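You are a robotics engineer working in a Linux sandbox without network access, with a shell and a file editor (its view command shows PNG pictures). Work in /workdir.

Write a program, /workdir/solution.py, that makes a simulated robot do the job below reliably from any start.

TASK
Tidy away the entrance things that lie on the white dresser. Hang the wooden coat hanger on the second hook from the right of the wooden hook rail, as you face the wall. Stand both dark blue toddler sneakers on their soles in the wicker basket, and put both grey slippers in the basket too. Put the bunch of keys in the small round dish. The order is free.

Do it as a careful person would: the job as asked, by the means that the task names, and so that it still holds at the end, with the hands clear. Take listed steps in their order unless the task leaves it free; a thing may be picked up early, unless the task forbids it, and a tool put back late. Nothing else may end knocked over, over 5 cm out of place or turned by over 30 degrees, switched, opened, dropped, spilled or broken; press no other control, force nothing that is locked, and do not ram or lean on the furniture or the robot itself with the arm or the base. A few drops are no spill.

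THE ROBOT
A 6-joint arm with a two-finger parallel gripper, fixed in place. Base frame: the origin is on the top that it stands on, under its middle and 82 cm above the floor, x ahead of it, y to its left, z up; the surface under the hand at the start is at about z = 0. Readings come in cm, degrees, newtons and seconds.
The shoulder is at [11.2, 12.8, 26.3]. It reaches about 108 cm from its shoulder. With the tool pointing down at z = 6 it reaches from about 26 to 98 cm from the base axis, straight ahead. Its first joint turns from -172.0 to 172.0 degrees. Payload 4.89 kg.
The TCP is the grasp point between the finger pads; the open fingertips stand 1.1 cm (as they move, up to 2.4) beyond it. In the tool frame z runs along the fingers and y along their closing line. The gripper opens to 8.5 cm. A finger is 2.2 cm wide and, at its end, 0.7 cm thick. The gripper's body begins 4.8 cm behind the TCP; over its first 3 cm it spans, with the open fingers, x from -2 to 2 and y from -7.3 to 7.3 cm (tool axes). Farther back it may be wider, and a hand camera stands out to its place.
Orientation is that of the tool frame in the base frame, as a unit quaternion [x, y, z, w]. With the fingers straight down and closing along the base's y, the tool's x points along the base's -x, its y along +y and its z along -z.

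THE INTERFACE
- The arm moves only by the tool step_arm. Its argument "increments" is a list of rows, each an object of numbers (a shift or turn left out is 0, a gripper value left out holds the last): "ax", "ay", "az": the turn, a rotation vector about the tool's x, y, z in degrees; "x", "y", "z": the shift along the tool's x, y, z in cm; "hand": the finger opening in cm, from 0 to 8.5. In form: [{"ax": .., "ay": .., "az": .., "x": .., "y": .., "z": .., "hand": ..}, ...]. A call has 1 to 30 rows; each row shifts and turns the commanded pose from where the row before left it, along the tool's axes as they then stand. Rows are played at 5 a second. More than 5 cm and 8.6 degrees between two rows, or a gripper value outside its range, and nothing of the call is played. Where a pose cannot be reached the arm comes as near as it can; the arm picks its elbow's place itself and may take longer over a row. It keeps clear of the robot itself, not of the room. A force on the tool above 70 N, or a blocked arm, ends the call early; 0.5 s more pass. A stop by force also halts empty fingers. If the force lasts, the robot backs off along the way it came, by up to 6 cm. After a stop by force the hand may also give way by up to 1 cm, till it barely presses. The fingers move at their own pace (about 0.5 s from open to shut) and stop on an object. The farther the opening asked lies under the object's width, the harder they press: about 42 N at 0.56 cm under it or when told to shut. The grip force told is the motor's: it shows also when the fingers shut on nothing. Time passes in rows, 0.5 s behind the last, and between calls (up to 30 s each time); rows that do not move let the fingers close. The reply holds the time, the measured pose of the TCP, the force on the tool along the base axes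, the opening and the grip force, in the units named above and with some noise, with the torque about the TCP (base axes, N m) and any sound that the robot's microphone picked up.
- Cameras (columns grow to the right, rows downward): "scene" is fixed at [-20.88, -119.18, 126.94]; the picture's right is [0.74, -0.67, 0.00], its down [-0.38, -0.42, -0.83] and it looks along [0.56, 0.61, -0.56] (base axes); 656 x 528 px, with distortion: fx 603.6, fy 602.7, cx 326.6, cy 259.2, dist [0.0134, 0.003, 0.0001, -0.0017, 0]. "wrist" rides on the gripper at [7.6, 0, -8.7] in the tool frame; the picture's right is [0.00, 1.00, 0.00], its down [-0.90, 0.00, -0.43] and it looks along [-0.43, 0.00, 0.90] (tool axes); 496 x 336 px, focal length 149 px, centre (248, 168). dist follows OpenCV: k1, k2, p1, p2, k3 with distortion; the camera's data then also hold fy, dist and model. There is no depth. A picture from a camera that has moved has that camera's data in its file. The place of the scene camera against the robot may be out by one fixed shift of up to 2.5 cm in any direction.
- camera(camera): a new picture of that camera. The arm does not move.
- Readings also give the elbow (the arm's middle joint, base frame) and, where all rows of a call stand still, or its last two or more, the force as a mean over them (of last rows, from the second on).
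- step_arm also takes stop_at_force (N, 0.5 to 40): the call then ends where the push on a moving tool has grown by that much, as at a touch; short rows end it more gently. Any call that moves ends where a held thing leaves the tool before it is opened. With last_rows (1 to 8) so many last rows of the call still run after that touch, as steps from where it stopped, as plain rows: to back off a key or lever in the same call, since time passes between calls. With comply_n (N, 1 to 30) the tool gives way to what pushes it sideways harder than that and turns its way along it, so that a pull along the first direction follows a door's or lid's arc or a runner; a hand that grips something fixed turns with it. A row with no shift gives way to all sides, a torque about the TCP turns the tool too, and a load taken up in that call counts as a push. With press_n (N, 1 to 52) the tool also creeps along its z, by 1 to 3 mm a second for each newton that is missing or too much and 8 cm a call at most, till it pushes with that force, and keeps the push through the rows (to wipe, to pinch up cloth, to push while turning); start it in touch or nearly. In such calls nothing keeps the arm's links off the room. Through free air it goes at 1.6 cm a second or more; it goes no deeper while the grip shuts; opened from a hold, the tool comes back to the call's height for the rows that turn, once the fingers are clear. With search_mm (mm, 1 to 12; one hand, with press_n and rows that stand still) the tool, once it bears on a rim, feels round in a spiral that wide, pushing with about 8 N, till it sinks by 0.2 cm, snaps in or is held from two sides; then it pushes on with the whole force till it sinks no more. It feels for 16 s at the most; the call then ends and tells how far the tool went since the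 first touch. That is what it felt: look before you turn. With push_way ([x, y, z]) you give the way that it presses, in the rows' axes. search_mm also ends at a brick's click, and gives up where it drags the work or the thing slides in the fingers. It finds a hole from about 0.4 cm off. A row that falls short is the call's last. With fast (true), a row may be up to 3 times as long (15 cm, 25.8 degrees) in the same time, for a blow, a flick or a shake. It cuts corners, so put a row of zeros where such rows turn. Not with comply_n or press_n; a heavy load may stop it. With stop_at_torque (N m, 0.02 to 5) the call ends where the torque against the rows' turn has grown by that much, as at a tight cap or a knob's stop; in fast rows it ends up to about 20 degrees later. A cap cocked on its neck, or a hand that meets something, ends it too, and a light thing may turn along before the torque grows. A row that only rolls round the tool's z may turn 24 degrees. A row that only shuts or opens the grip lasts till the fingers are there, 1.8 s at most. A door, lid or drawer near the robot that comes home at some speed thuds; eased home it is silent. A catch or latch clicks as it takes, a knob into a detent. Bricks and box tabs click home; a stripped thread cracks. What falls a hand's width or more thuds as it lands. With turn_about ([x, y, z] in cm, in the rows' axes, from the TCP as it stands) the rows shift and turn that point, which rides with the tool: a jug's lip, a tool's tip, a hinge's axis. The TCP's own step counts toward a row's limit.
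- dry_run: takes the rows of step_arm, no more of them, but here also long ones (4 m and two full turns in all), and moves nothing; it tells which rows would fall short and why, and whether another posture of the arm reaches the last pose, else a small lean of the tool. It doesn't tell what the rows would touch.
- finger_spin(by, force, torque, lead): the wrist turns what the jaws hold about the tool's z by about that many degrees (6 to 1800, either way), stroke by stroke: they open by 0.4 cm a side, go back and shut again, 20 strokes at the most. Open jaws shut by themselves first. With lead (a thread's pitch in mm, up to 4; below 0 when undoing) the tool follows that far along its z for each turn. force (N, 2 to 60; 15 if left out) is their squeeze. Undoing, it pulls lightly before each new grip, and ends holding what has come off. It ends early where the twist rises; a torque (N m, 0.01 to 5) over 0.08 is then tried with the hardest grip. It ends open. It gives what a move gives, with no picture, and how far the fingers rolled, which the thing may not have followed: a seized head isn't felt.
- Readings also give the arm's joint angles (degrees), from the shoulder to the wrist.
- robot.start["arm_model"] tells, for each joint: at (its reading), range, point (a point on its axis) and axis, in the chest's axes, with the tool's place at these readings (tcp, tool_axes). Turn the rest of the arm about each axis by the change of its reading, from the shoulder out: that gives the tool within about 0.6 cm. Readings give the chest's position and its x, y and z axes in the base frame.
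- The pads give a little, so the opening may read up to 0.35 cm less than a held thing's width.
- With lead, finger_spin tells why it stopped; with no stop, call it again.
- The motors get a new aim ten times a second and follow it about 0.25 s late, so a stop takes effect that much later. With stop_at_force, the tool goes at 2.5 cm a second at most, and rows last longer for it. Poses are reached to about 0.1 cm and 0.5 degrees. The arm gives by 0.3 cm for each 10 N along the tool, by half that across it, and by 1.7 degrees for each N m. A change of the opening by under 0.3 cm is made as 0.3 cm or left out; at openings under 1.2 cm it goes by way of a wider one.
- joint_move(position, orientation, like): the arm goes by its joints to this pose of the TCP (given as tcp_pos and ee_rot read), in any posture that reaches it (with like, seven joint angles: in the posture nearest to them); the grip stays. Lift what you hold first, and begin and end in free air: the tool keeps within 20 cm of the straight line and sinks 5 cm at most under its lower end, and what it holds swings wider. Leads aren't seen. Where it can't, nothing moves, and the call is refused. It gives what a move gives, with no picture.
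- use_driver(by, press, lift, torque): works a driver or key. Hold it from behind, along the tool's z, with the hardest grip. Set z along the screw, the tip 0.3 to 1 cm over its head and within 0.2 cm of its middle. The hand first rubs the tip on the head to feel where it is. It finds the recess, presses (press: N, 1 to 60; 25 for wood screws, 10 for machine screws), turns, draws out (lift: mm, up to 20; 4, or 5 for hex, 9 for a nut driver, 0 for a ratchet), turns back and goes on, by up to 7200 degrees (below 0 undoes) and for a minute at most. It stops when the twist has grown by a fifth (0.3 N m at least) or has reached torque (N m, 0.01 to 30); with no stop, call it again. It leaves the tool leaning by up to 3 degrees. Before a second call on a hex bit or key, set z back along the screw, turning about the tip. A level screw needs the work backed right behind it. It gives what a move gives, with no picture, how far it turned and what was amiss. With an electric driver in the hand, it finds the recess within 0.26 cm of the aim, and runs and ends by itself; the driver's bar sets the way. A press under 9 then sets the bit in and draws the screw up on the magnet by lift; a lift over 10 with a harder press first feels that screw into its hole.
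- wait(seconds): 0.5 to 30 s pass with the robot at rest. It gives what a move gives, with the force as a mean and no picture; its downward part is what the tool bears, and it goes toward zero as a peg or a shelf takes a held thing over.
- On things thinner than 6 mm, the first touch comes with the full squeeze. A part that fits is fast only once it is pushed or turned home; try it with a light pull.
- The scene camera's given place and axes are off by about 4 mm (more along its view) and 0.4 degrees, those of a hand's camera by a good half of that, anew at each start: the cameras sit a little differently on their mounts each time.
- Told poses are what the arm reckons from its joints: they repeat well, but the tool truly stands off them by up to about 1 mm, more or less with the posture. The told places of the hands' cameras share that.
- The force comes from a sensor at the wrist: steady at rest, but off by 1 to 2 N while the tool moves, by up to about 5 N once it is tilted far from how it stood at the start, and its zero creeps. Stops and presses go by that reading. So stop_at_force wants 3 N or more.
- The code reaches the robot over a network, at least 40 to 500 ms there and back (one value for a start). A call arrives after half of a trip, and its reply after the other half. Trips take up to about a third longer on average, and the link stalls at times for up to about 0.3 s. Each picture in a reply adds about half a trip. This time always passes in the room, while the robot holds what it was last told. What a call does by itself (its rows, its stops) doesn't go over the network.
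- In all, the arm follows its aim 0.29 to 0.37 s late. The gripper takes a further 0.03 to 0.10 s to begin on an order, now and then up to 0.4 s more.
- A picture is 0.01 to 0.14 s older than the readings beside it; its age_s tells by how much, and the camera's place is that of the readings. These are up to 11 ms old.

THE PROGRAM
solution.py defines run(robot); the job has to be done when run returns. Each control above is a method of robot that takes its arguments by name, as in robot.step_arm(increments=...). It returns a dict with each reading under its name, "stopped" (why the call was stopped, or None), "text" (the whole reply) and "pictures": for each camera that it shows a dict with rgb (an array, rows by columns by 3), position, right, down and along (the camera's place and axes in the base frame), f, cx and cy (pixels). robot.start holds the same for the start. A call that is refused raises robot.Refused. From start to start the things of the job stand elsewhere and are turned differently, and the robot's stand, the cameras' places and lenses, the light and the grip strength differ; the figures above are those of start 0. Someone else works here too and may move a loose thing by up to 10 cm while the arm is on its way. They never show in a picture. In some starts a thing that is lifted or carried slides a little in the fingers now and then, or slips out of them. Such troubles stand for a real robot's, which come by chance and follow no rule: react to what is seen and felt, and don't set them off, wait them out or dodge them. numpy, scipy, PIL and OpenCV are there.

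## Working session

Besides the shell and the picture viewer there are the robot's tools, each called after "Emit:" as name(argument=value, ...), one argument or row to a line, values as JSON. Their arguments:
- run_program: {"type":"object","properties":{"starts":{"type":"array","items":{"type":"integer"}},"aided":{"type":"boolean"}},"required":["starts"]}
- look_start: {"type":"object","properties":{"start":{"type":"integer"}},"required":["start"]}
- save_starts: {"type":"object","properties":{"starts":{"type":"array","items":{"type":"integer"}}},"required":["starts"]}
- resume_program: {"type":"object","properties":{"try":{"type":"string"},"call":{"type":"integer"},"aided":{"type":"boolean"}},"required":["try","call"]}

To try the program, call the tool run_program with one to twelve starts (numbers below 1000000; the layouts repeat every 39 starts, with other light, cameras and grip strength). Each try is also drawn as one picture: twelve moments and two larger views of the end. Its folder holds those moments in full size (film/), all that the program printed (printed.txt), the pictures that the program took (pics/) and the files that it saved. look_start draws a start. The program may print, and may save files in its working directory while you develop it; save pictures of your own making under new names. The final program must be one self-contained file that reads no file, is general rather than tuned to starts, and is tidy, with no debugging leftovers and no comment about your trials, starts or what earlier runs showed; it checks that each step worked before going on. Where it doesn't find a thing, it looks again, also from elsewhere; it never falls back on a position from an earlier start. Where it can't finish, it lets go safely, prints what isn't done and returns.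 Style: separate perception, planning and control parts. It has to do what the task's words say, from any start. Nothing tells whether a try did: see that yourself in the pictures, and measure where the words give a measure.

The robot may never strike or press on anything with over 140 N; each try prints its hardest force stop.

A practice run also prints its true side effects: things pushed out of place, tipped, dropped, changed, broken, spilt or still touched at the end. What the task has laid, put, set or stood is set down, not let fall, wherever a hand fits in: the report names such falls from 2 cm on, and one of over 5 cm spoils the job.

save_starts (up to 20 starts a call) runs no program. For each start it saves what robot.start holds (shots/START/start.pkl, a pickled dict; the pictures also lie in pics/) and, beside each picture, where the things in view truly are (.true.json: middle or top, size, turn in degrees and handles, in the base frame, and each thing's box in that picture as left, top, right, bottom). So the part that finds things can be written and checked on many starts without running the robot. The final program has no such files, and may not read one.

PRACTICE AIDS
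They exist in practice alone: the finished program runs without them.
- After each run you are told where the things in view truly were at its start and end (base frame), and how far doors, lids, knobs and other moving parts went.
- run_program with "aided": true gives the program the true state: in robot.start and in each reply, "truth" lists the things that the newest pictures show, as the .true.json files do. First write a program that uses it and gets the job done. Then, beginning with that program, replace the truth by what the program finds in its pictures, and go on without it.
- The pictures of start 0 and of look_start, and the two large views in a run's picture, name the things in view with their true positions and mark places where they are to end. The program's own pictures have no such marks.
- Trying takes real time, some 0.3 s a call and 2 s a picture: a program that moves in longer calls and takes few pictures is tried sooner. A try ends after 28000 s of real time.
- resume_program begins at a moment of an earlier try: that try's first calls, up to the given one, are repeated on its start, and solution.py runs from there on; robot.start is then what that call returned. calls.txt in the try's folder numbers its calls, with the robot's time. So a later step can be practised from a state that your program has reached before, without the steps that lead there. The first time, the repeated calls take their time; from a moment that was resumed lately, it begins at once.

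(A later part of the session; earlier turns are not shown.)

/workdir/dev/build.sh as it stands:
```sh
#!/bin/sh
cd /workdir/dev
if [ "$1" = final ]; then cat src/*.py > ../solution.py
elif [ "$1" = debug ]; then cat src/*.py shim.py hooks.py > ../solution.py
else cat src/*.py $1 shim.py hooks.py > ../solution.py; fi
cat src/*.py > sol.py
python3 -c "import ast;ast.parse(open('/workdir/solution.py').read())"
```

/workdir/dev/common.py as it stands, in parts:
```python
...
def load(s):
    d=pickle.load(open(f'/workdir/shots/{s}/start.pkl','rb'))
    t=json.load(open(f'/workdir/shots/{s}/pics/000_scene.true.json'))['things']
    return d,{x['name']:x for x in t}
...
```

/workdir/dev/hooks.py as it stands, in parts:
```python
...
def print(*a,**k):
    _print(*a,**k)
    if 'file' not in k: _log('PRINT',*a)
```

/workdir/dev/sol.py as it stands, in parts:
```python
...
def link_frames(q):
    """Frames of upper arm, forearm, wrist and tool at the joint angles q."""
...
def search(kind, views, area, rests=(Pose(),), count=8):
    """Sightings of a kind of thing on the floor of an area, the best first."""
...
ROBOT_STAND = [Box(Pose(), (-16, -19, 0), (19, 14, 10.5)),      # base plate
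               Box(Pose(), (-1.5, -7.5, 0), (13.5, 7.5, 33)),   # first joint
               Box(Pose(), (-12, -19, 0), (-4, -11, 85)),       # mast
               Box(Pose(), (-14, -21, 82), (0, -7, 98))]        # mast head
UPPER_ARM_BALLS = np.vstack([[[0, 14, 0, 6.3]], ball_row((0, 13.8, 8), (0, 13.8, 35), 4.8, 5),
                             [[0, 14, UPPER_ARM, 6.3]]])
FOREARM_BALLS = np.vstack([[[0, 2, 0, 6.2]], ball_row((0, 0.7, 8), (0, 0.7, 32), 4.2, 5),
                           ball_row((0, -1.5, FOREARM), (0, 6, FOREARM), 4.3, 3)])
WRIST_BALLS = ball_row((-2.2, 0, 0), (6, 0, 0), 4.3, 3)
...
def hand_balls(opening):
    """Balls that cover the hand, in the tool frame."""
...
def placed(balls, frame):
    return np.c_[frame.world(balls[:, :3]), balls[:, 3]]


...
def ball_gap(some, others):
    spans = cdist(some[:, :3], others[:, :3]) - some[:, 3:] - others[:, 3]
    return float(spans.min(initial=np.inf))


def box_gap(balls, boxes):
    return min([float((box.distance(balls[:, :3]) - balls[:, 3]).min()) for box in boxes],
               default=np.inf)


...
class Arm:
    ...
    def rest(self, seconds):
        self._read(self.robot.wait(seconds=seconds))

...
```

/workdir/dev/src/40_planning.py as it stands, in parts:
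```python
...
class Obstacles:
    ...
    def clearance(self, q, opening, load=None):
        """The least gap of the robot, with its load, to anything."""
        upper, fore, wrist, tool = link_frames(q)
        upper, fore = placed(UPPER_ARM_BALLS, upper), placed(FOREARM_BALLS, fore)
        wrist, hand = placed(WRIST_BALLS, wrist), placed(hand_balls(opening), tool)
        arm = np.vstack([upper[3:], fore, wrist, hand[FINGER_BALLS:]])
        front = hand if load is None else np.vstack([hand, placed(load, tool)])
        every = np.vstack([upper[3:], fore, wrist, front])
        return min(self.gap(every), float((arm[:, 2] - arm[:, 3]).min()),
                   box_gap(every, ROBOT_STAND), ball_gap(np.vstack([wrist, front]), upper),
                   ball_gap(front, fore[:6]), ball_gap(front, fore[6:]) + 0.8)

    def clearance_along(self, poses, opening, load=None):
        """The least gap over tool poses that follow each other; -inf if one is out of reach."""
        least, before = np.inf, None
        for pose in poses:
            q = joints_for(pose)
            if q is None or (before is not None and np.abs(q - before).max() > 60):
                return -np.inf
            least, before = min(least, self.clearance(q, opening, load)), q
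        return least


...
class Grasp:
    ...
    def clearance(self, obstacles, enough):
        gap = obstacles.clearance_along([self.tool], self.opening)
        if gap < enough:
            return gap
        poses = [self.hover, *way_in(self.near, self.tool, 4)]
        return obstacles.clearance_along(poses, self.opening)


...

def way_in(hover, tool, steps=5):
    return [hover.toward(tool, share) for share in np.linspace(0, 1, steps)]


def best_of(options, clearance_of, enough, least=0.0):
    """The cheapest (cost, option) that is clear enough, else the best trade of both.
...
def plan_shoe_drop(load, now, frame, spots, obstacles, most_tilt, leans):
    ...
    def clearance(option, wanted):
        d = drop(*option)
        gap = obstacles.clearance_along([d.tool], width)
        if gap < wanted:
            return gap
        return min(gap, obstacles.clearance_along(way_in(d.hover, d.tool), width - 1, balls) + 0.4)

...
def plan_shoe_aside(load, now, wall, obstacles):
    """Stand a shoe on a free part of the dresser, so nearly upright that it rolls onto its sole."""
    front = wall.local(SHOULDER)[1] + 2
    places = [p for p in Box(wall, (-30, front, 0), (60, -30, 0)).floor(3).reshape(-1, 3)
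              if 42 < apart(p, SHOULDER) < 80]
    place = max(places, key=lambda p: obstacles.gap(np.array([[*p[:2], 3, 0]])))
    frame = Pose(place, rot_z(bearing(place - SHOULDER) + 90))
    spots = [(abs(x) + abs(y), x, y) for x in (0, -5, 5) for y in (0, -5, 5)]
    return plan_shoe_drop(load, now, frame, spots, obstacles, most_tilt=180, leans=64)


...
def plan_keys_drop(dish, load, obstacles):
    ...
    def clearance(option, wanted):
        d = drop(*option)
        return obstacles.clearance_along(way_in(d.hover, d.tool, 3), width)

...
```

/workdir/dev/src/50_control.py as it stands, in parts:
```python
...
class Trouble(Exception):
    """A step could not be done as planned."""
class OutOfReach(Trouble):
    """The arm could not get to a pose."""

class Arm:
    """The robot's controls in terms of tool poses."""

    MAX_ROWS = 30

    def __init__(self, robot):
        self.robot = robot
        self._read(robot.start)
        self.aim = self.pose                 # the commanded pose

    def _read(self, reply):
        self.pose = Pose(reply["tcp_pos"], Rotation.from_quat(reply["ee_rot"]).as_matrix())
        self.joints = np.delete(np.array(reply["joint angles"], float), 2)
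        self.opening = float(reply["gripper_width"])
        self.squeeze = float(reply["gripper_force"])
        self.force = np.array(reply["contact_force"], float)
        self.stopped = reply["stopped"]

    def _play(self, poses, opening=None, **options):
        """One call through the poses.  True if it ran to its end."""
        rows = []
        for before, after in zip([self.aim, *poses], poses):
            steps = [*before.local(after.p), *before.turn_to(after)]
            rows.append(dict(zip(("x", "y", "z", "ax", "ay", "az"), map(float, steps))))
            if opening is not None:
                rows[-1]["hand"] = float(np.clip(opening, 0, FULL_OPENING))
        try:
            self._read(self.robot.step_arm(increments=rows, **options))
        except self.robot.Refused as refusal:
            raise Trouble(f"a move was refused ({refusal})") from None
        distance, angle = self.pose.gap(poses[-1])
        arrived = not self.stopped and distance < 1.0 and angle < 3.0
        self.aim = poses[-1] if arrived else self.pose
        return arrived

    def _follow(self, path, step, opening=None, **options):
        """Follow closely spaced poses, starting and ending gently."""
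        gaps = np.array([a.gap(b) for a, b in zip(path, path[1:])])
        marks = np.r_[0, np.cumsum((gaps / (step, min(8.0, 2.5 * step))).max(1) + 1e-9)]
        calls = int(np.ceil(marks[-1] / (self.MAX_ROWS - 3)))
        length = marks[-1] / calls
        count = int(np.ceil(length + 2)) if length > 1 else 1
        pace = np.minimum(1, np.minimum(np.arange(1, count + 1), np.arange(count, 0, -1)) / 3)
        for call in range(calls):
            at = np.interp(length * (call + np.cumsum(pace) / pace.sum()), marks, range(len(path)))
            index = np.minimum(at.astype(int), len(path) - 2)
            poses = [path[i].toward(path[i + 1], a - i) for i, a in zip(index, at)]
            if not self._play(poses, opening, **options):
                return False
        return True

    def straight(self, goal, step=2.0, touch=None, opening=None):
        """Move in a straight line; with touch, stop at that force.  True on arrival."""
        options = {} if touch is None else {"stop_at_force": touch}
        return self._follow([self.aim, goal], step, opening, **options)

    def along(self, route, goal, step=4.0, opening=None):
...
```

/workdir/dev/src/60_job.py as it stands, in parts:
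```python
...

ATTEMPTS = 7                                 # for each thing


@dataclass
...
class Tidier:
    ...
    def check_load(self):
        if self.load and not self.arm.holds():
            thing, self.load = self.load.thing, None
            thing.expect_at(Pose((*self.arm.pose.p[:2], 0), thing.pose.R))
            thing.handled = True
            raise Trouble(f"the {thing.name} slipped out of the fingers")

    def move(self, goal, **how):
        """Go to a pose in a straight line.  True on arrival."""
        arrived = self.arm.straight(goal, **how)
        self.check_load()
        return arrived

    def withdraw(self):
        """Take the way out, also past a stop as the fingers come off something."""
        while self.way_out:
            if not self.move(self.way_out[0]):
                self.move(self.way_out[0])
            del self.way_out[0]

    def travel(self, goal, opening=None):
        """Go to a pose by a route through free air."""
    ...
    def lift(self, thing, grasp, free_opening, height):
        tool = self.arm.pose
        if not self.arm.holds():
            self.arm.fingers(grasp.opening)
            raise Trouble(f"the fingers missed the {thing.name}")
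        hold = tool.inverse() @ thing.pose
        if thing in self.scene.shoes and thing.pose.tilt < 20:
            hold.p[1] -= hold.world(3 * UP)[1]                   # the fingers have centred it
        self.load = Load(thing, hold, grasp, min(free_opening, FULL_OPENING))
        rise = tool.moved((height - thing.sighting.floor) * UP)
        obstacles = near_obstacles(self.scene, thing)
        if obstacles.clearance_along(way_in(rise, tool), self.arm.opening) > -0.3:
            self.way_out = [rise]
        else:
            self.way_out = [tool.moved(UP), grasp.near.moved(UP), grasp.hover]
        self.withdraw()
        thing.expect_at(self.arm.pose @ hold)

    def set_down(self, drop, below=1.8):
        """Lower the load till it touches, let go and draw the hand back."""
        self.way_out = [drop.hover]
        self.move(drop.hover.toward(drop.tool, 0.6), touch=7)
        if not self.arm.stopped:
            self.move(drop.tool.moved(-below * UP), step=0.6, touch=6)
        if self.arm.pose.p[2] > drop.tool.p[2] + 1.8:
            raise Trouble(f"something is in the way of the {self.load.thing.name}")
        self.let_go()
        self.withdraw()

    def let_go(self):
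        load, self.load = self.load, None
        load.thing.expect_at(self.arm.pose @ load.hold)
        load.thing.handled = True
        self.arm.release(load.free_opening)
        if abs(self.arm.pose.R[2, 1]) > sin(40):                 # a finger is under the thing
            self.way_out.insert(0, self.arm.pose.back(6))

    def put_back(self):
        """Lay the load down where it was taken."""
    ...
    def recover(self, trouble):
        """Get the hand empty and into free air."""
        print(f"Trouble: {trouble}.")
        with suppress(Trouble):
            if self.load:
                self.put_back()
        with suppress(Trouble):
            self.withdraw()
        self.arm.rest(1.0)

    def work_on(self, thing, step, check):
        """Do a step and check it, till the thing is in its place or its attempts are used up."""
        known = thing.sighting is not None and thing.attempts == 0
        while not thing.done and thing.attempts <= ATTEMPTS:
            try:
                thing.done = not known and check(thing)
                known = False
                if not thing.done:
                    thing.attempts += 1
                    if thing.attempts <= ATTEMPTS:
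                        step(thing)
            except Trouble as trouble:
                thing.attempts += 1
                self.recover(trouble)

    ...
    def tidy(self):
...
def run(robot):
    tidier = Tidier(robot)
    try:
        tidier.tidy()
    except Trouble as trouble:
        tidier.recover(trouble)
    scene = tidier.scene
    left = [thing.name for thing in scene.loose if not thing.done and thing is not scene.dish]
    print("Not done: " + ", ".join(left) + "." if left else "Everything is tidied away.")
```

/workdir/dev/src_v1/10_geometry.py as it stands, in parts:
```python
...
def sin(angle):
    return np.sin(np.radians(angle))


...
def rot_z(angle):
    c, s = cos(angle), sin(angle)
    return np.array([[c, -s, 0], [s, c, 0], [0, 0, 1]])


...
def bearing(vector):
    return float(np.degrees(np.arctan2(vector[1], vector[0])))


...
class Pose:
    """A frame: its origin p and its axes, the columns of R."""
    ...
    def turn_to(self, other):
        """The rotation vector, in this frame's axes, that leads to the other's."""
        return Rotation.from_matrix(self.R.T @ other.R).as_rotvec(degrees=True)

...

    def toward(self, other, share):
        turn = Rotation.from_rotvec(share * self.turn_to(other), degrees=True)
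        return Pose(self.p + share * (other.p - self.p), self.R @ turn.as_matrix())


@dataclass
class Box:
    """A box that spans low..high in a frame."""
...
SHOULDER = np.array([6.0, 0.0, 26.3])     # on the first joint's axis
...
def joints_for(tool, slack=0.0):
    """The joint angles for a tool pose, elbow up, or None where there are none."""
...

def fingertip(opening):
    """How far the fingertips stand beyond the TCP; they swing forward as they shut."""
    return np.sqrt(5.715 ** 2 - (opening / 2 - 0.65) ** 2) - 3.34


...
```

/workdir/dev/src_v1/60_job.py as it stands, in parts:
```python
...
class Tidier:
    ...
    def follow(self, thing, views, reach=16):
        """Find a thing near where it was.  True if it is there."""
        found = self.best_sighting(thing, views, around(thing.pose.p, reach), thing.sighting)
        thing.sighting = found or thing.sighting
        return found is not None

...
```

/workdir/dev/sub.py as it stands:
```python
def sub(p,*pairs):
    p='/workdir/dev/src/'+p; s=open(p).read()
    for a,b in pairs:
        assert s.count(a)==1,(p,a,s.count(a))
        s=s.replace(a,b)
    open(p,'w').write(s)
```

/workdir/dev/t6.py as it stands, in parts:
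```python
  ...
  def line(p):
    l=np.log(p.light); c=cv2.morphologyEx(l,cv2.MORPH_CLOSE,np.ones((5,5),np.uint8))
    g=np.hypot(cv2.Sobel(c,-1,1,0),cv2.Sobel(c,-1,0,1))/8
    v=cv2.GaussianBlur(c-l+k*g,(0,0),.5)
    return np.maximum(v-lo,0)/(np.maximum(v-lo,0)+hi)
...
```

```bash
cd /workdir/dev; cat > t20.py <<'EOF'
import pickle,re,collections
from sol import *
D=pickle.load(open('../runs/016_start8/dry.pkl','rb'))
def parts(q,opening=8.5):
    upper, fore, wrist, tool = link_frames(q)
    upper, fore = placed(UPPER_ARM_BALLS, upper), placed(FOREARM_BALLS, fore)
    wrist, hand = placed(WRIST_BALLS, wrist), placed(hand_balls(opening), tool)
    every = np.vstack([upper[3:], fore, wrist, hand])
    return np.round([box_gap(every, ROBOT_STAND), ball_gap(np.vstack([wrist, hand]), upper),ball_gap(hand, fore[:6]), ball_gap(hand, fore[6:])],1)
ok=[]
for Q,t in D:
    if t.startswith('every'): ok+=list(Q[1:]); continue
    m=re.search(r'\(row (\d+): ([^;]*);',t); r=int(m.group(1))
    ok+=list(Q[1:r])
    print(r,m.group(2)[:30],Q[r].round().astype(int),parts(Q[r]),parts(Q[r-1]), re.search(r'short by ([^;)]*)',t).group(1))
ok=np.array(ok)
P=np.array([parts(q) for q in ok[::2]])
print(len(P),P.min(0),np.percentile(P,1,axis=0))
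EOF
python3 t20.py
```

```text
29 the arm would meet the robot's [  54   37  101  218  154 -145] [10.4 22.5  3.5  1.2] [10.4 23.4  4.4  1.3] 2.0 cm and 4.0 degrees
28 the arm would meet the robot's [-44  19  30 129 149  81] [10.6 26.9  9.6  2.2] [10.4 26.8  9.8  2.3] 1.8 cm and 3.0 degrees
26 the arm would meet the robot's [ -9  66  35  98 151 -98] [ 9.8 26.4  8.2  2. ] [ 9.3 26.4  8.5  2.2] 1.4 cm and 2.0 degrees
17 the arm would meet the robot's [ 12 -23  33  79 119   5] [ 0.6 26.4  9.1  3.3] [ 0.5 26.5  9.4  3.4] 2.1 cm and 3.0 degrees
26 the arm would meet the robot's [  -5   37   60  145  148 -132] [ 8.6 27.4  9.5  2.1] [ 8.6 27.3 10.   2.4] 2.9 cm and 5.0 degrees
25 the arm would meet the robot's [-76   8  60 104 151 -99] [ 8.4 26.5  8.5  2. ] [ 8.9 26.5  8.9  2.3] 1.8 cm and 2.0 degrees
27 the arm would meet the robot's [ -83   49   83  103  149 -126] [ 8.2 26.5  8.6  1.9] [ 8.4 26.4  8.8  2.2] 5.6 cm and 5.0 degrees
28 the arm would meet the robot's [-76 -13 114  99 159 -86] [ 9.  24.7  7.6  1.1] [ 9.8 25.3  8.   1.9] 3.8 cm and 6.0 degrees
26 the arm would meet the robot's [-87  56  57 159 148  48] [ 8.3 27.9  9.2  2.1] [ 8.2 27.7  9.7  2.4] 6.8 cm and 6.0 degrees
25 the arm would meet the robot's [ -60   66   54  160  148 -111] [ 9.9 27.9  9.1  2. ] [10.3 27.7  9.6  2.3] 6.0 cm and 5.0 degrees
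25 the arm would meet the robot's [ 49  57  49 148 148  77] [11.2 27.5  9.7  2.3] [11.1 27.3 10.1  2.3] 1.3 cm and 2.0 degrees
29 the arm would meet the robot's [-93  -3  39 121 130  54] [-0.2 26.7 11.7  2.9] [ 1.5 26.7 11.8  3. ] 0.7 cm and 1.0 degrees
29 the arm would meet the robot's [ 47   8 104 195 150  72] [10.4 26.1  6.3  1.8] [10.4 27.   7.   2.2] 1.1 cm and 3.0 degrees
29 the arm would meet the robot's [  1   8 150 211 155  87] [7.6 9.1 4.2 1.5] [ 9.6 11.4  5.   1.9] 3.6 cm and 5.0 degrees
30 the arm would meet the robot's [  -5  -18   26   30  146 -119] [ 4.2 27.5  2.8  2.3] [ 3.9 27.5  2.8  2.4] 0.8 cm and 2.0 degrees
24 the arm would meet the robot's [ 16  -7  64 108 148  47] [ 5.9 26.5  9.   2. ] [ 5.8 26.5  9.2  2.3] 1.4 cm and 3.0 degrees
25 the arm would meet the robot's [ -6   1  91 104 151  81] [10.6 26.5  8.5  1.9] [10.5 26.4  8.6  2.3] 2.0 cm and 3.0 degrees
30 the arm would meet the robot's [-77 -16  24 161 152  91] [10.  27.9  8.7  2.1] [ 9.9 27.8  9.2  2.2] 1.5 cm and 3.0 degrees
26 the arm would meet the robot's [ -61   61   30   97  150 -101] [ 9.5 26.4  8.2  2. ] [10.  26.4  8.5  2.3] 2.0 cm and 2.0 degrees
26 the arm would meet the robot's [ 52  25  73 200 151  72] [10.4 25.4  5.8  1.6] [10.4 26.3  6.6  2. ] 1.4 cm and 4.0 degrees
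25 the arm would meet the robot's [  43   36   76  165  147 -133] [10.7 28.1  8.9  2.2] [10.7 27.9  9.5  2.4] 0.6 cm and 2.0 degrees
29 the arm would meet the robot's [  54   14  100  216  154 -144] [10.2 22.8  3.7  1.1] [10.2 23.6  4.6  1.3] 1.8 cm and 4.0 degrees
17 joint 3 at its end (1 is at th [-18 -14  29 143 103 -56] [ 5.  27.3 11.3  3.7] [ 4.7 27.2 11.6  3.7] 1.7 cm and 4.0 degrees
29 the arm would meet the robot's [-41 -10  27 217 162 105] [ 5.7 23.   1.7  1.4] [ 5.7 23.9  2.9  1.7] 0.7 cm and 2.0 degrees
24 the arm would meet the robot's [ -73   59   30  160  148 -110] [ 8.6 27.9  9.1  2. ] [ 8.9 27.7  9.6  2.3] 6.6 cm and 6.0 degrees
26 the arm would meet the robot's [  56    8   95  156  149 -106] [10.2 27.8  9.3  2. ] [10.2 27.6  9.7  2.3] 0.8 cm and 4.0 degrees
29 the arm would meet the robot's [-71 -15 127 147 154  96] [ 9.6 20.3  9.2  2. ] [ 9.9 21.3  9.6  2.1] 3.8 cm and 7.0 degrees
30 the arm would meet the robot's [-90  21 130  26  66 -62] [ 5.8  2.2 10.9  3.5] [ 7.   3.1 10.7  3.5] 0.5 cm and 4.0 degrees
29 the arm would meet the robot's [-35 -31  35 109 156 -81] [10.7 26.5  8.6  1.9] [10.7 26.5  8.6  1.3] 0.4 cm and 1.0 degrees
30 the arm would meet the robot's [-102   70   16   39  152   56] [10.4 27.2  4.1  1.4] [ 9.6 27.2  4.   1.7] 6.2 cm and 3.0 degrees
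28 the arm would meet the robot's [-86  38 112  39 153  84] [ 8.5 20.8  3.5  1.7] [ 8.8 21.4  3.6  2.1] 3.6 cm and 4.0 degrees
24 the arm would meet the robot's [  3   8 103 138 148  68] [11.1 27.2  9.5  2. ] [11.2 27.   9.9  2.3] 2.9 cm and 4.0 degrees
19 joint 3 at its end (1 is at th [ 16 -15  31 134 134 -45] [ 1.6 27.   8.4  1.2] [ 1.6 26.9  8.7  1.7] 2.5 cm and 4.0 degrees
30 the arm would meet the robot's [-78  40 132  48 153  52] [ 0.  12.8  5.1  1.2] [ 1.4 13.9  5.   1.6] 2.3 cm and 4.0 degrees
30 the arm would meet the robot's [-47  43  49  79 151  50] [10.7 26.4  7.4  1.6] [10.7 26.5  7.4  2. ] 4.3 cm and 3.0 degrees
27 the arm would meet the robot's [-75   0  97  93 149  36] [ 9.  26.4  8.8  1.9] [ 9.7 26.4  8.9  2.3] 1.3 cm and 1.0 degrees
30 the arm would meet the robot's [-55  15 114 210 151  76] [10.9 23.6  4.7  1.6] [10.8 24.5  5.5  2. ] 1.3 cm and 2.0 degrees
24 the arm would meet the robot's [-71  26  53 129 147  49] [10.5 26.9  9.5  2.2] [10.7 26.8  9.9  2.4] 4.5 cm and 5.0 degrees
29 the arm would meet the robot's [ 13  46  78 114 159 -81] [ 8.5 26.6  8.3  1.3] [ 8.6 26.6  8.4  1.5] 2.6 cm and 5.0 degrees
25 the arm would meet the robot's [  44    0  131   82  152 -107] [ 8.8 19.1  7.3  1.3] [ 8.7 20.4  7.3  2.1] 1.5 cm and 7.0 degrees
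26 the arm would meet the robot's [-73  -7  36 123 146  46] [ 4.3 26.8  9.6  2.3] [ 4.8 26.7  9.9  2.4] 1.3 cm and 3.0 degrees
30 the arm would meet the robot's [-102   36  127   87  143 -139] [ 0.4 20.4  8.8  2.4] [ 3.6 21.5  8.6  2.5] 2.9 cm and 6.0 degrees
26 the arm would meet the robot's [-47  25  72 122 146  56] [10.7 26.8  9.7  2.3] [10.6 26.7  9.9  2.4] 0.6 cm and 1.0 degrees
28 the arm would meet the robot's [ 14 -20  46  64 156 -92] [ 2.  26.6  5.7  1.2] [ 2.  26.7  5.7  2. ] 0.8 cm and 2.0 degrees
26 the arm would meet the robot's [  -1   54   54  130  148 -114] [ 8.4 26.9  9.4  1.9] [ 8.3 26.9  9.8  2.3] 4.0 cm and 5.0 degrees
30 the arm would meet the robot's [  1   9 136  41 138  39] [-1.1  7.2  5.2  2.6] [0.6 8.2 5.3 2.7] 1.2 cm and 2.0 degrees
29 the arm would meet the robot's [ -23   79   41  218  154 -102] [12.5 22.4  2.6  1.1] [12.1 23.3  3.1  1.8] 5.6 cm and 6.0 degrees
28 the arm would meet the robot's [ -91   31   24   96  147 -135] [ 5.9 26.4  8.6  2.1] [ 7.5 26.4  8.6  2.4] 0.7 cm and 1.0 degrees
28 the arm would meet the robot's [  3  36  18  45 154  74] [ 8.7 27.1  4.1  1.1] [ 8.9 27.1  4.1  1.5] 2.6 cm and 3.0 degrees
22 joint 3 at its end (1 is at th [ -2 -15  38 169 143  49] [ 3.9 28.2  9.   2.4] [ 3.7 28.   9.6  2.5] 1.9 cm and 4.0 degrees
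25 joint 3 at its end (1 is at th [ 13 -12  26 173  83  -1] [ 2.4 28.4  8.7  3.9] [ 2.5 28.2  9.1  3.9] 2.4 cm and 5.0 degrees
23 the arm would meet the robot's [-15  11 103  26 146  62] [10.4 20.4  2.3  2.3] [10.6 20.9  2.4  2.4] 1.5 cm and 2.0 degrees
30 the arm would meet the robot's [-107  -33  158  175  150  100] [-1.1  3.1  8.   2.2] [1.3 5.7 8.5 2.3] 2.0 cm and 4.0 degrees
29 the arm would meet the robot's [ 11  56 155 216 159 -84] [1.6 5.8 0.3 1.1] [1.2 8.3 1.  1.9] 2.5 cm and 3.0 degrees
27 the arm would meet the robot's [ 33  -8 113 125 153  26] [ 4.1 24.9  9.3  1.8] [ 4.1 25.5  9.5  2. ] 0.5 cm and 1.0 degrees
29 the arm would meet the robot's [-95 -18 130 152 152  91] [ 3.4 18.7  9.2  2.1] [ 5.8 20.1  9.5  2.2] 3.6 cm and 6.0 degrees
24 the arm would meet the robot's [ 24  49  86 156 148  59] [ 9.1 27.8  9.2  2. ] [ 9.3 27.6  9.7  2.4] 2.4 cm and 2.0 degrees
18 the arm would meet the robot's [  8 -20  27  51 133  60] [ 1.8 26.9  6.   2.8] [ 1.5 26.9  6.3  2.9] 1.2 cm and 2.0 degrees
24 the arm would meet the robot's [  9  21 112 115 147  49] [10.4 25.1  9.3  2.2] [10.6 25.8  9.5  2.4] 1.0 cm and 1.0 degrees
30 the arm would meet the robot's [-45   4 148  98 131 -24] [-1.5  8.9  7.4  2.5] [ 1.  10.2  7.5  2.8] 1.2 cm and 2.0 degrees
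25 the arm would meet the robot's [-21  36  82 191 149  48] [ 9.4 26.8  6.8  1.9] [ 9.1 27.8  7.6  2.3] 1.1 cm and 1.0 degrees
6165 [-1.3  2.6 -0.5 -2.8] [ 1.4   13.564  2.564 -0.336]
```

```bash
cd /workdir/dev; cat >> t20.py <<'EOF'
import sys
img=np.full((700,1100,3),255,np.uint8)
def px(q): return int(550+3*q[5]),int(690-4*q[4])
for q in ok: cv2.circle(img,px(q),2,(0,160,0),-1)
for Q,t in D:
    if 'body' in t:
        r=int(re.search(r'\(row (\d+)',t).group(1)); cv2.circle(img,px(Q[r]),4,(0,0,255),-1)
for v in (20,90,130,140,150,160): cv2.line(img,(0,690-4*v),(1100,690-4*v),(200,200,200)); cv2.putText(img,str(v),(0,690-4*v),0,.5,(0,0,0))
for v in (-90,0,90): cv2.line(img,(550+3*v,0),(550+3*v,700),(200,200,200))
cv2.imwrite('../out/a.png',img)
EOF
python3 t20.py >/dev/null
```

```text
(no output)
```

View /workdir/out/a.png

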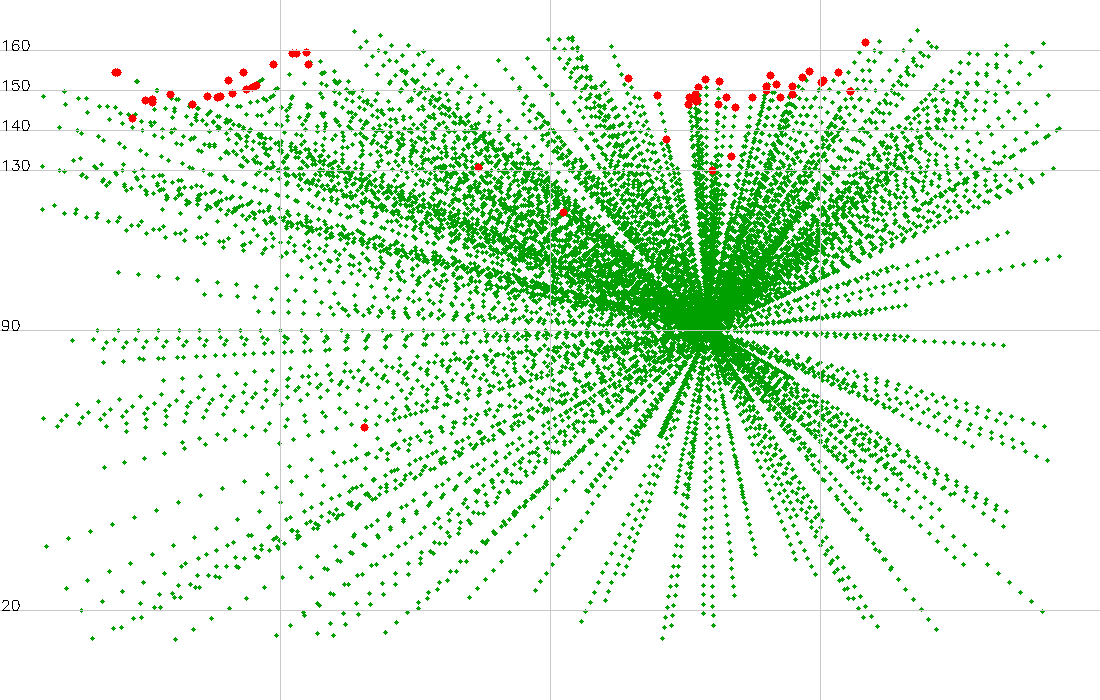

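```bash
cd /workdir; cat runs/*/log.txt | grep STOP | sed -E 's/^\[[0-9]+\] //; s/[0-9.]+/#/g' | cut -c1-95 | sort | uniq -c | sort -rn | head -30; grep -h -i "stopped\|blocked" runs/015_start*/calls.txt | head -5; cat dev/summ.py dev/sub.py dev/sel.sh; cat dev/x_tip.py
```

```text
     24 STOP stopped in row #: the force on the tool changed by as much as was asked; the commanded po 
     15 STOP stopped in row #: the force on the tool changed by as much as was asked; the commanded pos
     14 STOP stopped in row #: the force on the tool passed its limit at # N (the readings are from a a
      5 STOP stopped in row #: the force on the tool passed its limit at # N (the readings are from a s
      4 STOP stopped in row #: the force on the tool passed its limit at # N (the readings are from af 
      3 STOP stopped in row #: the held thing left the tool; the commanded pose is now the measured one
      2 STOP stopped in row #: the held thing left the tool; the commanded pose is now the measured on 
      1 STOP stopped in row #: the force on the tool passed its limit at # N (the readings are from a f
      1 STOP stopped in row #: the arm was blocked (hand on something outside); the commanded pose is n
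      1 STOP stopped in row #: the arm was blocked (arm near the robot's body); the commanded pose is n
import sys,re,glob,collections,numpy as np
for pat in sys.argv[1:]:
  G=collections.defaultdict(list)
  for d in sorted(glob.glob(f'/workdir/runs/{pat}*/')):
    name=d.split('/')[-2][4:]; out=[]
    for l in open(d+'log.txt'):
        n=l.split()[0]
        if 'PRINT' in l and 'Everything' not in l: out.append(n+l.split('PRINT')[1].strip()[:70])
        elif 'STOP' in l:
            m=re.search(r'(\w+<\S+) (\[.*)',l); w=m.group(1)
            if not any(k in w for k in('set_down','pinch_flat','slide_keys')) or 'changed by' not in l: out.append(n+'STOP '+l.split(':')[1][:25]+' '+w[-36:]+m.group(2))
        elif 'sound' in l or 'heard' in l or 'short' in l or ('None' in l.split('|')[0] and 'plan_' in l and 'pinch' not in l and 'slide None' not in l): out.append(l.strip()[:110])
        m=re.match(r'\[\d+\] (refine|search|find_rail) (\w+) ([-\d.]+) seen ([\d.]+).*err \[(.*)\] (-?\d+) .*s\) (\S+)',l)
        if m:
            e=np.array(m.group(5).split(),float); w='<'.join(m.group(7).split('<')[:3]) 
            G[m.group(2),m.group(1)[0]+':'+w].append((float(m.group(3)),np.linalg.norm(e[:2]),abs(e[2]),name+n))
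    print(name,'; '.join(out))
  if len(sys.argv)==2:
   for k,v in sorted(G.items()):
    ok=[x for x in v if x[1]<3.5] or v
    lo=min(ok); w=max(ok,key=lambda x:x[1])
    print('%-8s%-46s n%3d/%3d sc %.2f(%s) med %.2f  err med %.1f max %.1f(%s) z %.1f'%(k[0],k[1][:45],len(ok),len(v),lo[0],lo[3][5:],np.median([x[0] for x in ok]),np.median([x[1] for x in ok]),w[1],w[3][5:],max(x[2] for x in ok)))
def sub(p,*pairs):
    p='/workdir/dev/src/'+p; s=open(p).read()
    for a,b in pairs:
        assert s.count(a)==1,(p,a,s.count(a))
        s=s.replace(a,b)
    open(p,'w').write(s)
#!/bin/bash
awk -v a=$2 -v b=$3 '{n=substr($1,2)+0; if(n>=a&&n<=b)print}' /workdir/runs/$1/log.txt | sed -E 's/ seen / s/; s/\([0-9.]+s\) //; s/ +/ /g; s/stopped in row [0-9]+: the force on the tool changed by as much as was asked; the commanded p[a-z]*/touch/; s/best_sighting</bs</; s/<work_on.*//; s/ open slide//; s/ slide None//' | grep -E "${4:-.}" | grep -vE "${5:-^$}" | cut -c1-${6:-160}

def _tidy(self):
    scene=self.scene
    self.find_basket(); self.find_wall(); self.survey()
    for way,shoe in zip((1,-1),scene.sneakers):
        try:
            self.pick(shoe, plan_shoe_grasp, shut_to=1.0)
            real=self.load.hold
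            fake=real@Pose((0,0,3.0),rot_x(way*75))@Pose((0,0,-3.0))
            self.load.hold=fake
            d=plan_shoe_aside(self.load,self.arm.pose,scene.wall,near_obstacles(scene,shoe))
            self.load.hold=real
            self.travel(d.hover)
            t=d.tool.moved(5.5*UP); s=np.sign(t.R[2,1])
            t=max([t@Pose(R=rot_x(a)) for a in (18,-18)],key=lambda p:abs(p.R[2,1]))
            self.move(t); self.load=None; shoe.handled=True; shoe.expect_at(t@real)
            self.arm.fingers(8.5); self.arm.straight(t.back(6),step=4); self.way_out=[t.back(6).moved(10*UP)]; self.withdraw()
        except Trouble as t: self.recover(t)
        shoe.attempts=1
        print('TIPPED')
        self.work_on(shoe,self.stow_shoe,self.check_shoe)
Tidier.tidy=_tidy
```

```bash
cd /workdir/dev; cp -r src src_v2; cat > e1.py <<'EOF'
from sub import sub
sub('10_geometry.py',
('''def fingertip(opening):''','''def joints_along(poses, slack=0.0):
    """The joint angles for poses that follow each other, or None if the arm cannot follow."""
    path = []
    for pose in poses:
        q = joints_for(pose, slack)
        if q is None or (path and np.abs(q - path[-1]).max() > 60):
            return None
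        path.append(q)
    return path


def wrist_gap(q):
    """The room that is left as the wrist folds; it depends on how the hand is rolled."""
    return 0.8 * (146 + 22 * sin(q[5] - 55) ** 2 - q[4])


def fingertip(opening):'''),
('''    def toward(self, other, share):
        turn = Rotation.from_rotvec(share * self.turn_to(other), degrees=True)
        return Pose(self.p + share * (other.p - self.p), self.R @ turn.as_matrix())
''','''    def toward(self, other, share):
        turn = Rotation.from_rotvec(share * self.turn_to(other), degrees=True)
        return Pose(self.p + share * (other.p - self.p), self.R @ turn.as_matrix())

    def line_to(self, other, count=5):
        return [self.toward(other, share) for share in np.linspace(0, 1, count)]
'''))
sub('40_planning.py',
('''ball_gap(front, fore[:6]), ball_gap(front, fore[6:]) + 0.8)''','''ball_gap(front, fore[:6]), ball_gap(front, fore[6:]) + 0.8, wrist_gap(q))'''),
('''        least, before = np.inf, None
        for pose in poses:
            q = joints_for(pose)
            if q is None or (before is not None and np.abs(q - before).max() > 60):
                return -np.inf
            least, before = min(least, self.clearance(q, opening, load)), q
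        return least
''','''        path = joints_along(poses)
        return -np.inf if path is None else min(self.clearance(q, opening, load) for q in path)
'''),
('''def way_in(hover, tool, steps=5):
    return [hover.toward(tool, share) for share in np.linspace(0, 1, steps)]


''',''),
('way_in(self.near, self.tool, 4)','self.near.line_to(self.tool, 4)'),
('way_in(d.hover, d.tool), width - 1','d.hover.line_to(d.tool), width - 1'),
('way_in(d.hover, d.tool, 3)','d.hover.line_to(d.tool, 3)'),
('frame = Pose(place, rot_z(bearing(place - SHOULDER) + 90))','frame = Pose(place, rot_z(bearing(place - SHOULDER)))'),
('most_tilt=180, leans=64','most_tilt=180, leans=56'))
sub('50_control.py',
('''class Arm:
    """The robot's controls in terms of tool poses."""

    MAX_ROWS = 30
''','''class Arm:
    """The robot's controls in terms of tool poses."""

    MAX_ROWS = 30
    WARY_FORCE = 20                          # after a bump, it feels its way with this force
'''),
('''        self.aim = self.pose                 # the commanded pose
''','''        self.aim = self.pose                 # the commanded pose
        self.bumps = 0
'''),
('''self.stopped = reply["stopped"]''','''self.stopped = reply["stopped"] or ""'''),
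('def _play(self, poses, opening=None, **options):','def _play(self, poses, opening=None, touch=None):'),
('''        try:
            self._read(self.robot.step_arm(increments=rows, **options))
''','''        options = {"stop_at_force": touch or self.WARY_FORCE} if touch or self.bumps else {}
        try:
            self._read(self.robot.step_arm(increments=rows, **options))
'''),
('''        self.aim = poses[-1] if arrived else self.pose
''','''        self.aim = poses[-1] if arrived else self.pose
        if "blocked" in self.stopped or ("limit" if touch else "force") in self.stopped:
            self.bumps += 1
            raise Trouble("the arm bumped into something")
'''),
('def _follow(self, path, step, opening=None, **options):','def _follow(self, path, step, opening=None, touch=None):'),
('if not self._play(poses, opening, **options):','if not self._play(poses, opening, touch):'),
('''        options = {} if touch is None else {"stop_at_force": touch}
        return self._follow([self.aim, goal], step, opening, **options)
''','''        if joints_along(self.aim.line_to(goal, 9), slack=3) is None:
            raise OutOfReach("a straight move leads out of reach")
        return self._follow([self.aim, goal], step, opening, touch)
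'''))
sub('60_job.py',
('''ATTEMPTS = 7                                 # for each thing
''','''ATTEMPTS = 7                                 # for each thing
BUMPS = 4                                    # after so many it is not safe to go on
'''),
('''        while self.way_out:
            if not self.move(self.way_out[0]):
                self.move(self.way_out[0])
            del self.way_out[0]
''','''        while self.way_out:
            with suppress(OutOfReach):
                if not self.move(self.way_out[0]):
                    self.move(self.way_out[0])
            del self.way_out[0]
'''),
('way_in(rise, tool)','rise.line_to(tool)'),
('''        print(f"Trouble: {trouble}.")
        with suppress(Trouble):
            if self.load:
''','''        print(f"Trouble: {trouble}.")
        with suppress(Trouble):
            self.check_load()
            if self.load:
'''),
('''        while not thing.done and thing.attempts <= ATTEMPTS:
''','''        while not thing.done and thing.attempts <= ATTEMPTS and self.arm.bumps < BUMPS:
'''))
EOF
python3 e1.py; grep -n "way_in" src/*.py; ./build.sh debug
```

```text
(no output)
```

```bash
cd /workdir/dev; cat > e2.py <<'EOF'
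from sub import sub
sub('60_job.py',
(''' and self.arm.bumps < BUMPS:
''',''':
'''),
('''BUMPS = 4                                    # after so many it is not safe to go on

''','''BUMPS = 4                                    # in all


class Unsafe(Exception):
    """It would not be safe to go on."""

'''),
('''        self.let_go()

    # ---- The shoes''','''        self.let_go()

    def put_down(self):
        """Lay the load down right under the hand."""
        self.way_out = [self.arm.aim]
        self.move(Pose((*self.arm.aim.p[:2], 2), self.arm.aim.R), touch=7)
        self.let_go()

    # ---- The shoes'''),
('''        with suppress(Trouble):
            self.check_load()
            if self.load:
                self.put_back()
        with suppress(Trouble):
            self.withdraw()
        self.arm.rest(1.0)
''','''        for unload in (self.put_back, self.put_back, self.put_down):
            with suppress(Trouble):
                self.check_load()
                if self.load:
                    unload()
        with suppress(Trouble):
            self.withdraw()
        if self.load or self.arm.bumps >= BUMPS:
            raise Unsafe
        self.arm.rest(1.0)
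'''),
('''    try:
        tidier.tidy()
    except Trouble as trouble:
        tidier.recover(trouble)
''','''    with suppress(Unsafe):
        try:
            tidier.tidy()
        except Trouble as trouble:
            tidier.recover(trouble)
'''))
EOF
python3 e2.py; ./build.sh debug
```

```text
(no output)
```

Emit:
run_program(
  starts=[5,6,7,8,9,10],
  aided=true,
)

```text
start 5: the program ran to its end; ended at 351 s after 169 calls; force stops 0; side effects: keys was dropped, not set down; bunch of keys was let fall 9 cm into its place; picture: runs/017_start5/film.png
truly, at the start (base frame, cm): wooden hanger middle [98.1, -26.4, 0.7], turned -45.0 degrees; fourth hook rail hook top [83.7, 0.3, 66.8], turned -45.0 degrees; right toddler sneaker middle [29.7, -26.7, 3.6], turned -14.0 degrees; basket top [68.6, -4.9, 0.8], turned -45.0 degrees; left toddler sneaker middle [53.2, -21.4, 3.6], turned -167.0 degrees; left kids slipper middle [80.2, -32.9, 2.3], turned -42.0 degrees; right kids slipper middle [54.5, -53.0, 2.2], turned 106.0 degrees; bunch of keys middle [64.6, -37.4, 0.3], turned 115.0 degrees; key dish top [81.7, -67.2, 0.8], turned -127.0 degrees
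truly, at the end (base frame, cm): wooden hanger middle [84.5, 1.0, 55.3], turned -44.0 degrees; fourth hook rail hook top [83.7, 0.3, 66.8], turned -45.0 degrees; right toddler sneaker middle [65.8, -2.5, 4.4], turned 46.0 degrees; basket top [68.6, -4.9, 0.8], turned -45.0 degrees; left toddler sneaker middle [70.6, -8.3, 4.4], turned -137.0 degrees; left kids slipper middle [59.9, 1.8, 3.1], turned 56.0 degrees; right kids slipper middle [76.2, -13.0, 3.0], turned 45.0 degrees; bunch of keys middle [82.2, -67.7, 1.4], turned -138.0 degrees; key dish top [81.7, -67.1, 0.8], turned -126.0 degrees; hat basket middle [68.6, -4.9, 6.5], turned -45.0 degrees; folding umbrella middle [36.3, 5.5, 2.6], turned 45.0 degrees; wallet middle [60.4, 20.9, 0.9], turned -35.0 degrees
truly, parts that move: key cabinet door turns from 0 (shut) to 105 (open) degrees: 0 at the start, 0 to 0 on the way, 0 at the end; top right hall dresser drawer slides from 0 (shut) to 633 (open) mm: 0 at the start, 0 to 0 on the way, 0 at the end; middle right hall dresser drawer slides from 0 (shut) to 633 (open) mm: 0 at the start, 0 to 0 on the way, 0 at the end
Trouble: the slipper slipped out of the fingers.
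Trouble: the slipper slipped out of the fingers.
Trouble: the keys slipped out of the fingers.
Everything is tidied away.

start 6: the program ran to its end; ended at 642 s after 304 calls; force stops 0; side effects: slipper left was dropped, not set down; left kids slipper was let fall 14 cm into its place; picture: runs/017_start6/film.png
truly, at the start (base frame, cm): wooden hanger middle [95.1, 47.4, 0.7], turned -3.0 degrees; fourth hook rail hook top [54.0, 54.4, 66.8], turned 0.0 degrees; right toddler sneaker middle [42.2, -4.0, 3.6], turned -54.0 degrees; basket top [47.0, 40.0, 0.8], turned 0.0 degrees; left toddler sneaker middle [51.8, 13.9, 3.6], turned -108.0 degrees; left kids slipper middle [69.6, 17.8, 2.3], turned -137.0 degrees; right kids slipper middle [73.6, 0.6, 2.2], turned -109.0 degrees; bunch of keys middle [83.4, 22.2, 0.3], turned 36.0 degrees; key dish top [99.9, 0.2, 0.8], turned -50.0 degrees
truly, at the end (base frame, cm): wooden hanger middle [54.4, 55.5, 55.3], turned 2.0 degrees; fourth hook rail hook top [54.0, 54.4, 66.8], turned 0.0 degrees; right toddler sneaker middle [43.6, 39.9, 4.4], turned -85.0 degrees; basket top [47.0, 40.0, 0.8], turned 0.0 degrees; left toddler sneaker middle [50.5, 40.6, 4.4], turned -90.0 degrees; left kids slipper middle [36.0, 41.6, 3.2], turned -94.0 degrees; right kids slipper middle [58.1, 40.0, 3.0], turned -87.0 degrees; bunch of keys middle [100.1, 0.1, 1.4], turned -92.0 degrees; key dish top [99.9, 0.1, 0.8], turned -49.0 degrees; hat basket middle [47.0, 40.0, 6.5], turned 0.0 degrees; folding umbrella middle [16.8, 24.5, 2.6], turned 90.0 degrees; wallet middle [23.0, 52.5, 0.9], turned 10.0 degrees
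truly, parts that move: key cabinet door turns from 0 (shut) to 105 (open) degrees: 0 at the start, 0 to 0 on the way, 0 at the end; top right hall dresser drawer slides from 0 (shut) to 633 (open) mm: 0 at the start, 0 to 0 on the way, 0 at the end
Trouble: the hanger's loop met the hook too early.
Trouble: the hanger's loop met the hook too early.
Trouble: the hanger's loop met the hook too early.
Trouble: the hanger's loop met the hook too early.
Trouble: no way to take the slipper.
Trouble: no way to take the slipper.
Trouble: no way to take the slipper.
Not done: hanger, slipper.

start 7: the program ran to its end; ended at 361 s after 179 calls; force stops 0; side effects: none; picture: runs/017_start7/film.png
truly, at the start (base frame, cm): wooden hanger middle [98.1, 50.6, 0.7], turned 0.0 degrees; fourth hook rail hook top [69.0, 59.4, 66.8], turned 0.0 degrees; right toddler sneaker middle [28.7, 3.5, 3.6], turned -49.0 degrees; basket top [62.0, 45.0, 0.8], turned 0.0 degrees; left toddler sneaker middle [59.4, -1.8, 3.6], turned -11.0 degrees; left kids slipper middle [49.1, 24.5, 2.3], turned -19.0 degrees; right kids slipper middle [65.9, 9.1, 2.2], turned -10.0 degrees; bunch of keys middle [94.7, 27.6, 0.3], turned -62.0 degrees; key dish top [103.4, -3.6, 0.8], turned 9.0 degrees
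truly, at the end (base frame, cm): wooden hanger middle [69.1, 60.5, 55.3], turned -10.0 degrees; fourth hook rail hook top [69.0, 59.4, 66.8], turned 0.0 degrees; right toddler sneaker middle [58.2, 44.9, 4.4], turned -86.0 degrees; basket top [61.8, 44.9, 0.8], turned 0.0 degrees; left toddler sneaker middle [64.8, 44.9, 4.4], turned -87.0 degrees; left kids slipper middle [49.9, 44.8, 3.1], turned -93.0 degrees; right kids slipper middle [73.1, 44.7, 3.0], turned -92.0 degrees; bunch of keys middle [103.6, -3.6, 1.5], turned -93.0 degrees; key dish top [103.4, -3.6, 0.8], turned 9.0 degrees; hat basket middle [61.8, 44.9, 6.5], turned 0.0 degrees; folding umbrella middle [31.8, 29.5, 2.6], turned 90.0 degrees; wallet middle [38.0, 57.5, 0.9], turned 10.0 degrees
truly, parts that move: key cabinet door turns from 0 (shut) to 105 (open) degrees: 0 at the start, 0 to 0 on the way, 0 at the end; top right hall dresser drawer slides from 0 (shut) to 633 (open) mm: 0 at the start, 0 to 0 on the way, 0 at the end; top left hall dresser drawer slides from 0 (shut) to 633 (open) mm: 0 at the start, 0 to 0 on the way, 0 at the end; middle right hall dresser drawer slides from 0 (shut) to 633 (open) mm: 0 at the start, 0 to 0 on the way, 0 at the end
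Trouble: the hanger slipped out of the fingers.
Everything is tidied away.

start 8: the program ran to its end; ended at 673 s after 302 calls; force stops 0; side effects: keys was dropped, not set down; bunch of keys was let fall 14 cm into its place; picture: runs/017_start8/film.png
truly, at the start (base frame, cm): wooden hanger middle [98.1, 50.6, 0.7], turned 0.0 degrees; fourth hook rail hook top [69.0, 59.4, 66.8], turned 0.0 degrees; right toddler sneaker middle [39.8, 1.2, 3.6], turned -27.0 degrees; basket top [62.0, 45.0, 0.8], turned 0.0 degrees; left toddler sneaker middle [47.9, 20.3, 3.6], turned -121.0 degrees; left kids slipper middle [69.1, 2.8, 2.3], turned -106.0 degrees; right kids slipper middle [84.8, 5.7, 2.2], turned 6.0 degrees; bunch of keys middle [96.5, 32.5, 0.3], turned 135.0 degrees; key dish top [110.6, 4.0, 0.8], turned 115.0 degrees
truly, at the end (base frame, cm): wooden hanger middle [69.1, 60.4, 55.3], turned 1.0 degrees; fourth hook rail hook top [69.0, 59.4, 66.8], turned 0.0 degrees; right toddler sneaker middle [58.2, 44.6, 4.4], turned -90.0 degrees; basket top [61.9, 45.0, 0.8], turned 0.0 degrees; left toddler sneaker middle [65.6, 44.4, 4.4], turned -92.0 degrees; left kids slipper middle [69.4, 25.8, 2.1], turned -125.0 degrees; right kids slipper middle [73.0, 44.8, 3.0], turned 90.0 degrees; bunch of keys middle [109.3, 6.4, 2.0], turned -57.0 degrees; key dish top [110.6, 4.0, 0.8], turned 115.0 degrees; hat basket middle [61.9, 45.0, 6.5], turned 0.0 degrees; folding umbrella middle [31.8, 29.5, 2.6], turned 90.0 degrees; wallet middle [38.0, 57.5, 0.9], turned 10.0 degrees
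truly, parts that move: key cabinet door turns from 0 (shut) to 105 (open) degrees: 0 at the start, 0 to 0 on the way, 0 at the end; top right hall dresser drawer slides from 0 (shut) to 633 (open) mm: 0 at the start, 0 to 0 on the way, 0 at the end; middle right hall dresser drawer slides from 0 (shut) to 633 (open) mm: 0 at the start, 0 to 0 on the way, 0 at the end
Trouble: something is in the way of the slipper.
Trouble: something is in the way of the slipper.
Trouble: no way to take the slipper.
Trouble: no way to take the slipper.
Trouble: no way to take the slipper.
Trouble: the hanger slipped out of the fingers.
Trouble: the dish did not stay in place.
Trouble: the keys slipped out of the fingers.
Trouble: the keys slipped out of the fingers.
Not done: slipper.

start 9: the program ran to its end; ended at 523 s after 231 calls; force stops 0; side effects: none; picture: runs/017_start9/film.png
truly, at the start (base frame, cm): wooden hanger middle [105.4, -30.3, 0.7], turned -43.0 degrees; fourth hook rail hook top [87.3, -3.3, 66.8], turned -45.0 degrees; right toddler sneaker middle [42.3, -15.5, 3.6], turned 55.0 degrees; basket top [72.1, -8.5, 0.8], turned -45.0 degrees; left toddler sneaker middle [56.5, -23.3, 3.6], turned 41.0 degrees; left kids slipper middle [61.5, -31.9, 2.3], turned 45.0 degrees; right kids slipper middle [65.8, -40.7, 2.2], turned -116.0 degrees; bunch of keys middle [82.2, -66.1, 0.3], turned -154.0 degrees; key dish top [62.9, -63.8, 0.8], turned -56.0 degrees
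truly, at the end (base frame, cm): wooden hanger middle [88.2, -2.5, 55.3], turned -55.0 degrees; fourth hook rail hook top [87.3, -3.3, 66.8], turned -45.0 degrees; right toddler sneaker middle [74.5, -11.0, 4.4], turned 46.0 degrees; basket top [72.1, -8.5, 0.8], turned -45.0 degrees; left toddler sneaker middle [69.2, -6.2, 4.4], turned 46.0 degrees; left kids slipper middle [63.8, -1.2, 3.1], turned 46.0 degrees; right kids slipper middle [79.5, -16.9, 3.0], turned -126.0 degrees; bunch of keys middle [63.0, -63.8, 1.4], turned -110.0 degrees; key dish top [62.9, -63.8, 0.8], turned -56.0 degrees; hat basket middle [72.1, -8.5, 6.5], turned -45.0 degrees; folding umbrella middle [39.8, 1.9, 2.6], turned 45.0 degrees; wallet middle [64.0, 17.3, 0.9], turned -35.0 degrees
truly, parts that move: key cabinet door turns from 0 (shut) to 105 (open) degrees: 0 at the start, 0 to 0 on the way, 0 at the end; top right hall dresser drawer slides from 0 (shut) to 633 (open) mm: 0 at the start, 0 to 0 on the way, 0 at the end; middle right hall dresser drawer slides from 0 (shut) to 633 (open) mm: 0 at the start, 0 to 0 on the way, 0 at the end
Trouble: the hanger sits too crookedly in the fingers.
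Everything is tidied away.

start 10: the program ran to its end; ended at 833 s after 376 calls; force stops 0; side effects: none; picture: runs/017_start10/film.png
truly, at the start (base frame, cm): wooden hanger middle [105.2, -33.5, 0.7], turned -45.0 degrees; fourth hook rail hook top [90.8, -6.8, 66.8], turned -45.0 degrees; right toddler sneaker middle [54.0, -19.1, 3.6], turned 161.0 degrees; basket top [75.7, -12.0, 0.8], turned -45.0 degrees; left toddler sneaker middle [37.2, -30.1, 3.6], turned 153.0 degrees; left kids slipper middle [49.0, -45.9, 2.3], turned 9.0 degrees; right kids slipper middle [83.9, -44.0, 2.2], turned 156.0 degrees; bunch of keys middle [75.6, -62.3, 0.3], turned -95.0 degrees; key dish top [63.8, -70.7, 0.8], turned 154.0 degrees
truly, at the end (base frame, cm): wooden hanger middle [91.8, -5.8, 55.3], turned -45.0 degrees; fourth hook rail hook top [90.8, -6.8, 66.8], turned -45.0 degrees; right toddler sneaker middle [54.0, -19.1, 3.6], turned 161.0 degrees; basket top [75.7, -12.0, 0.8], turned -45.0 degrees; left toddler sneaker middle [78.4, -15.1, 4.4], turned -136.0 degrees; left kids slipper middle [49.1, -12.0, 2.6], turned 104.0 degrees; right kids slipper middle [83.3, -19.7, 3.0], turned -132.0 degrees; bunch of keys middle [63.7, -70.6, 1.4], turned -113.0 degrees; key dish top [63.8, -70.7, 0.8], turned 154.0 degrees; hat basket middle [75.7, -12.0, 6.5], turned -45.0 degrees; folding umbrella middle [43.3, -1.6, 2.6], turned 45.0 degrees; wallet middle [67.5, 13.8, 0.9], turned -35.0 degrees
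truly, parts that move: top right hall dresser drawer slides from 0 (shut) to 633 (open) mm: 0 at the start, 0 to 0 on the way, 0 at the end; middle right hall dresser drawer slides from 0 (shut) to 633 (open) mm: 0 at the start, 0 to 0 on the way, 0 at the end; key cabinet door turns from 0 (shut) to 105 (open) degrees: 0 at the start, 0 to 0 on the way, 0 at the end
Trouble: the fingers did not get round the slipper.
Trouble: the sneaker was not found.
Trouble: the sneaker was not found.
Trouble: the sneaker was not found.
Trouble: the sneaker was not found.
Trouble: the sneaker was not found.
Trouble: the sneaker was not found.
Trouble: the sneaker was not found.
Trouble: no way to take the slipper.
Trouble: no way to take the slipper.
Not done: sneaker, slipper.
```

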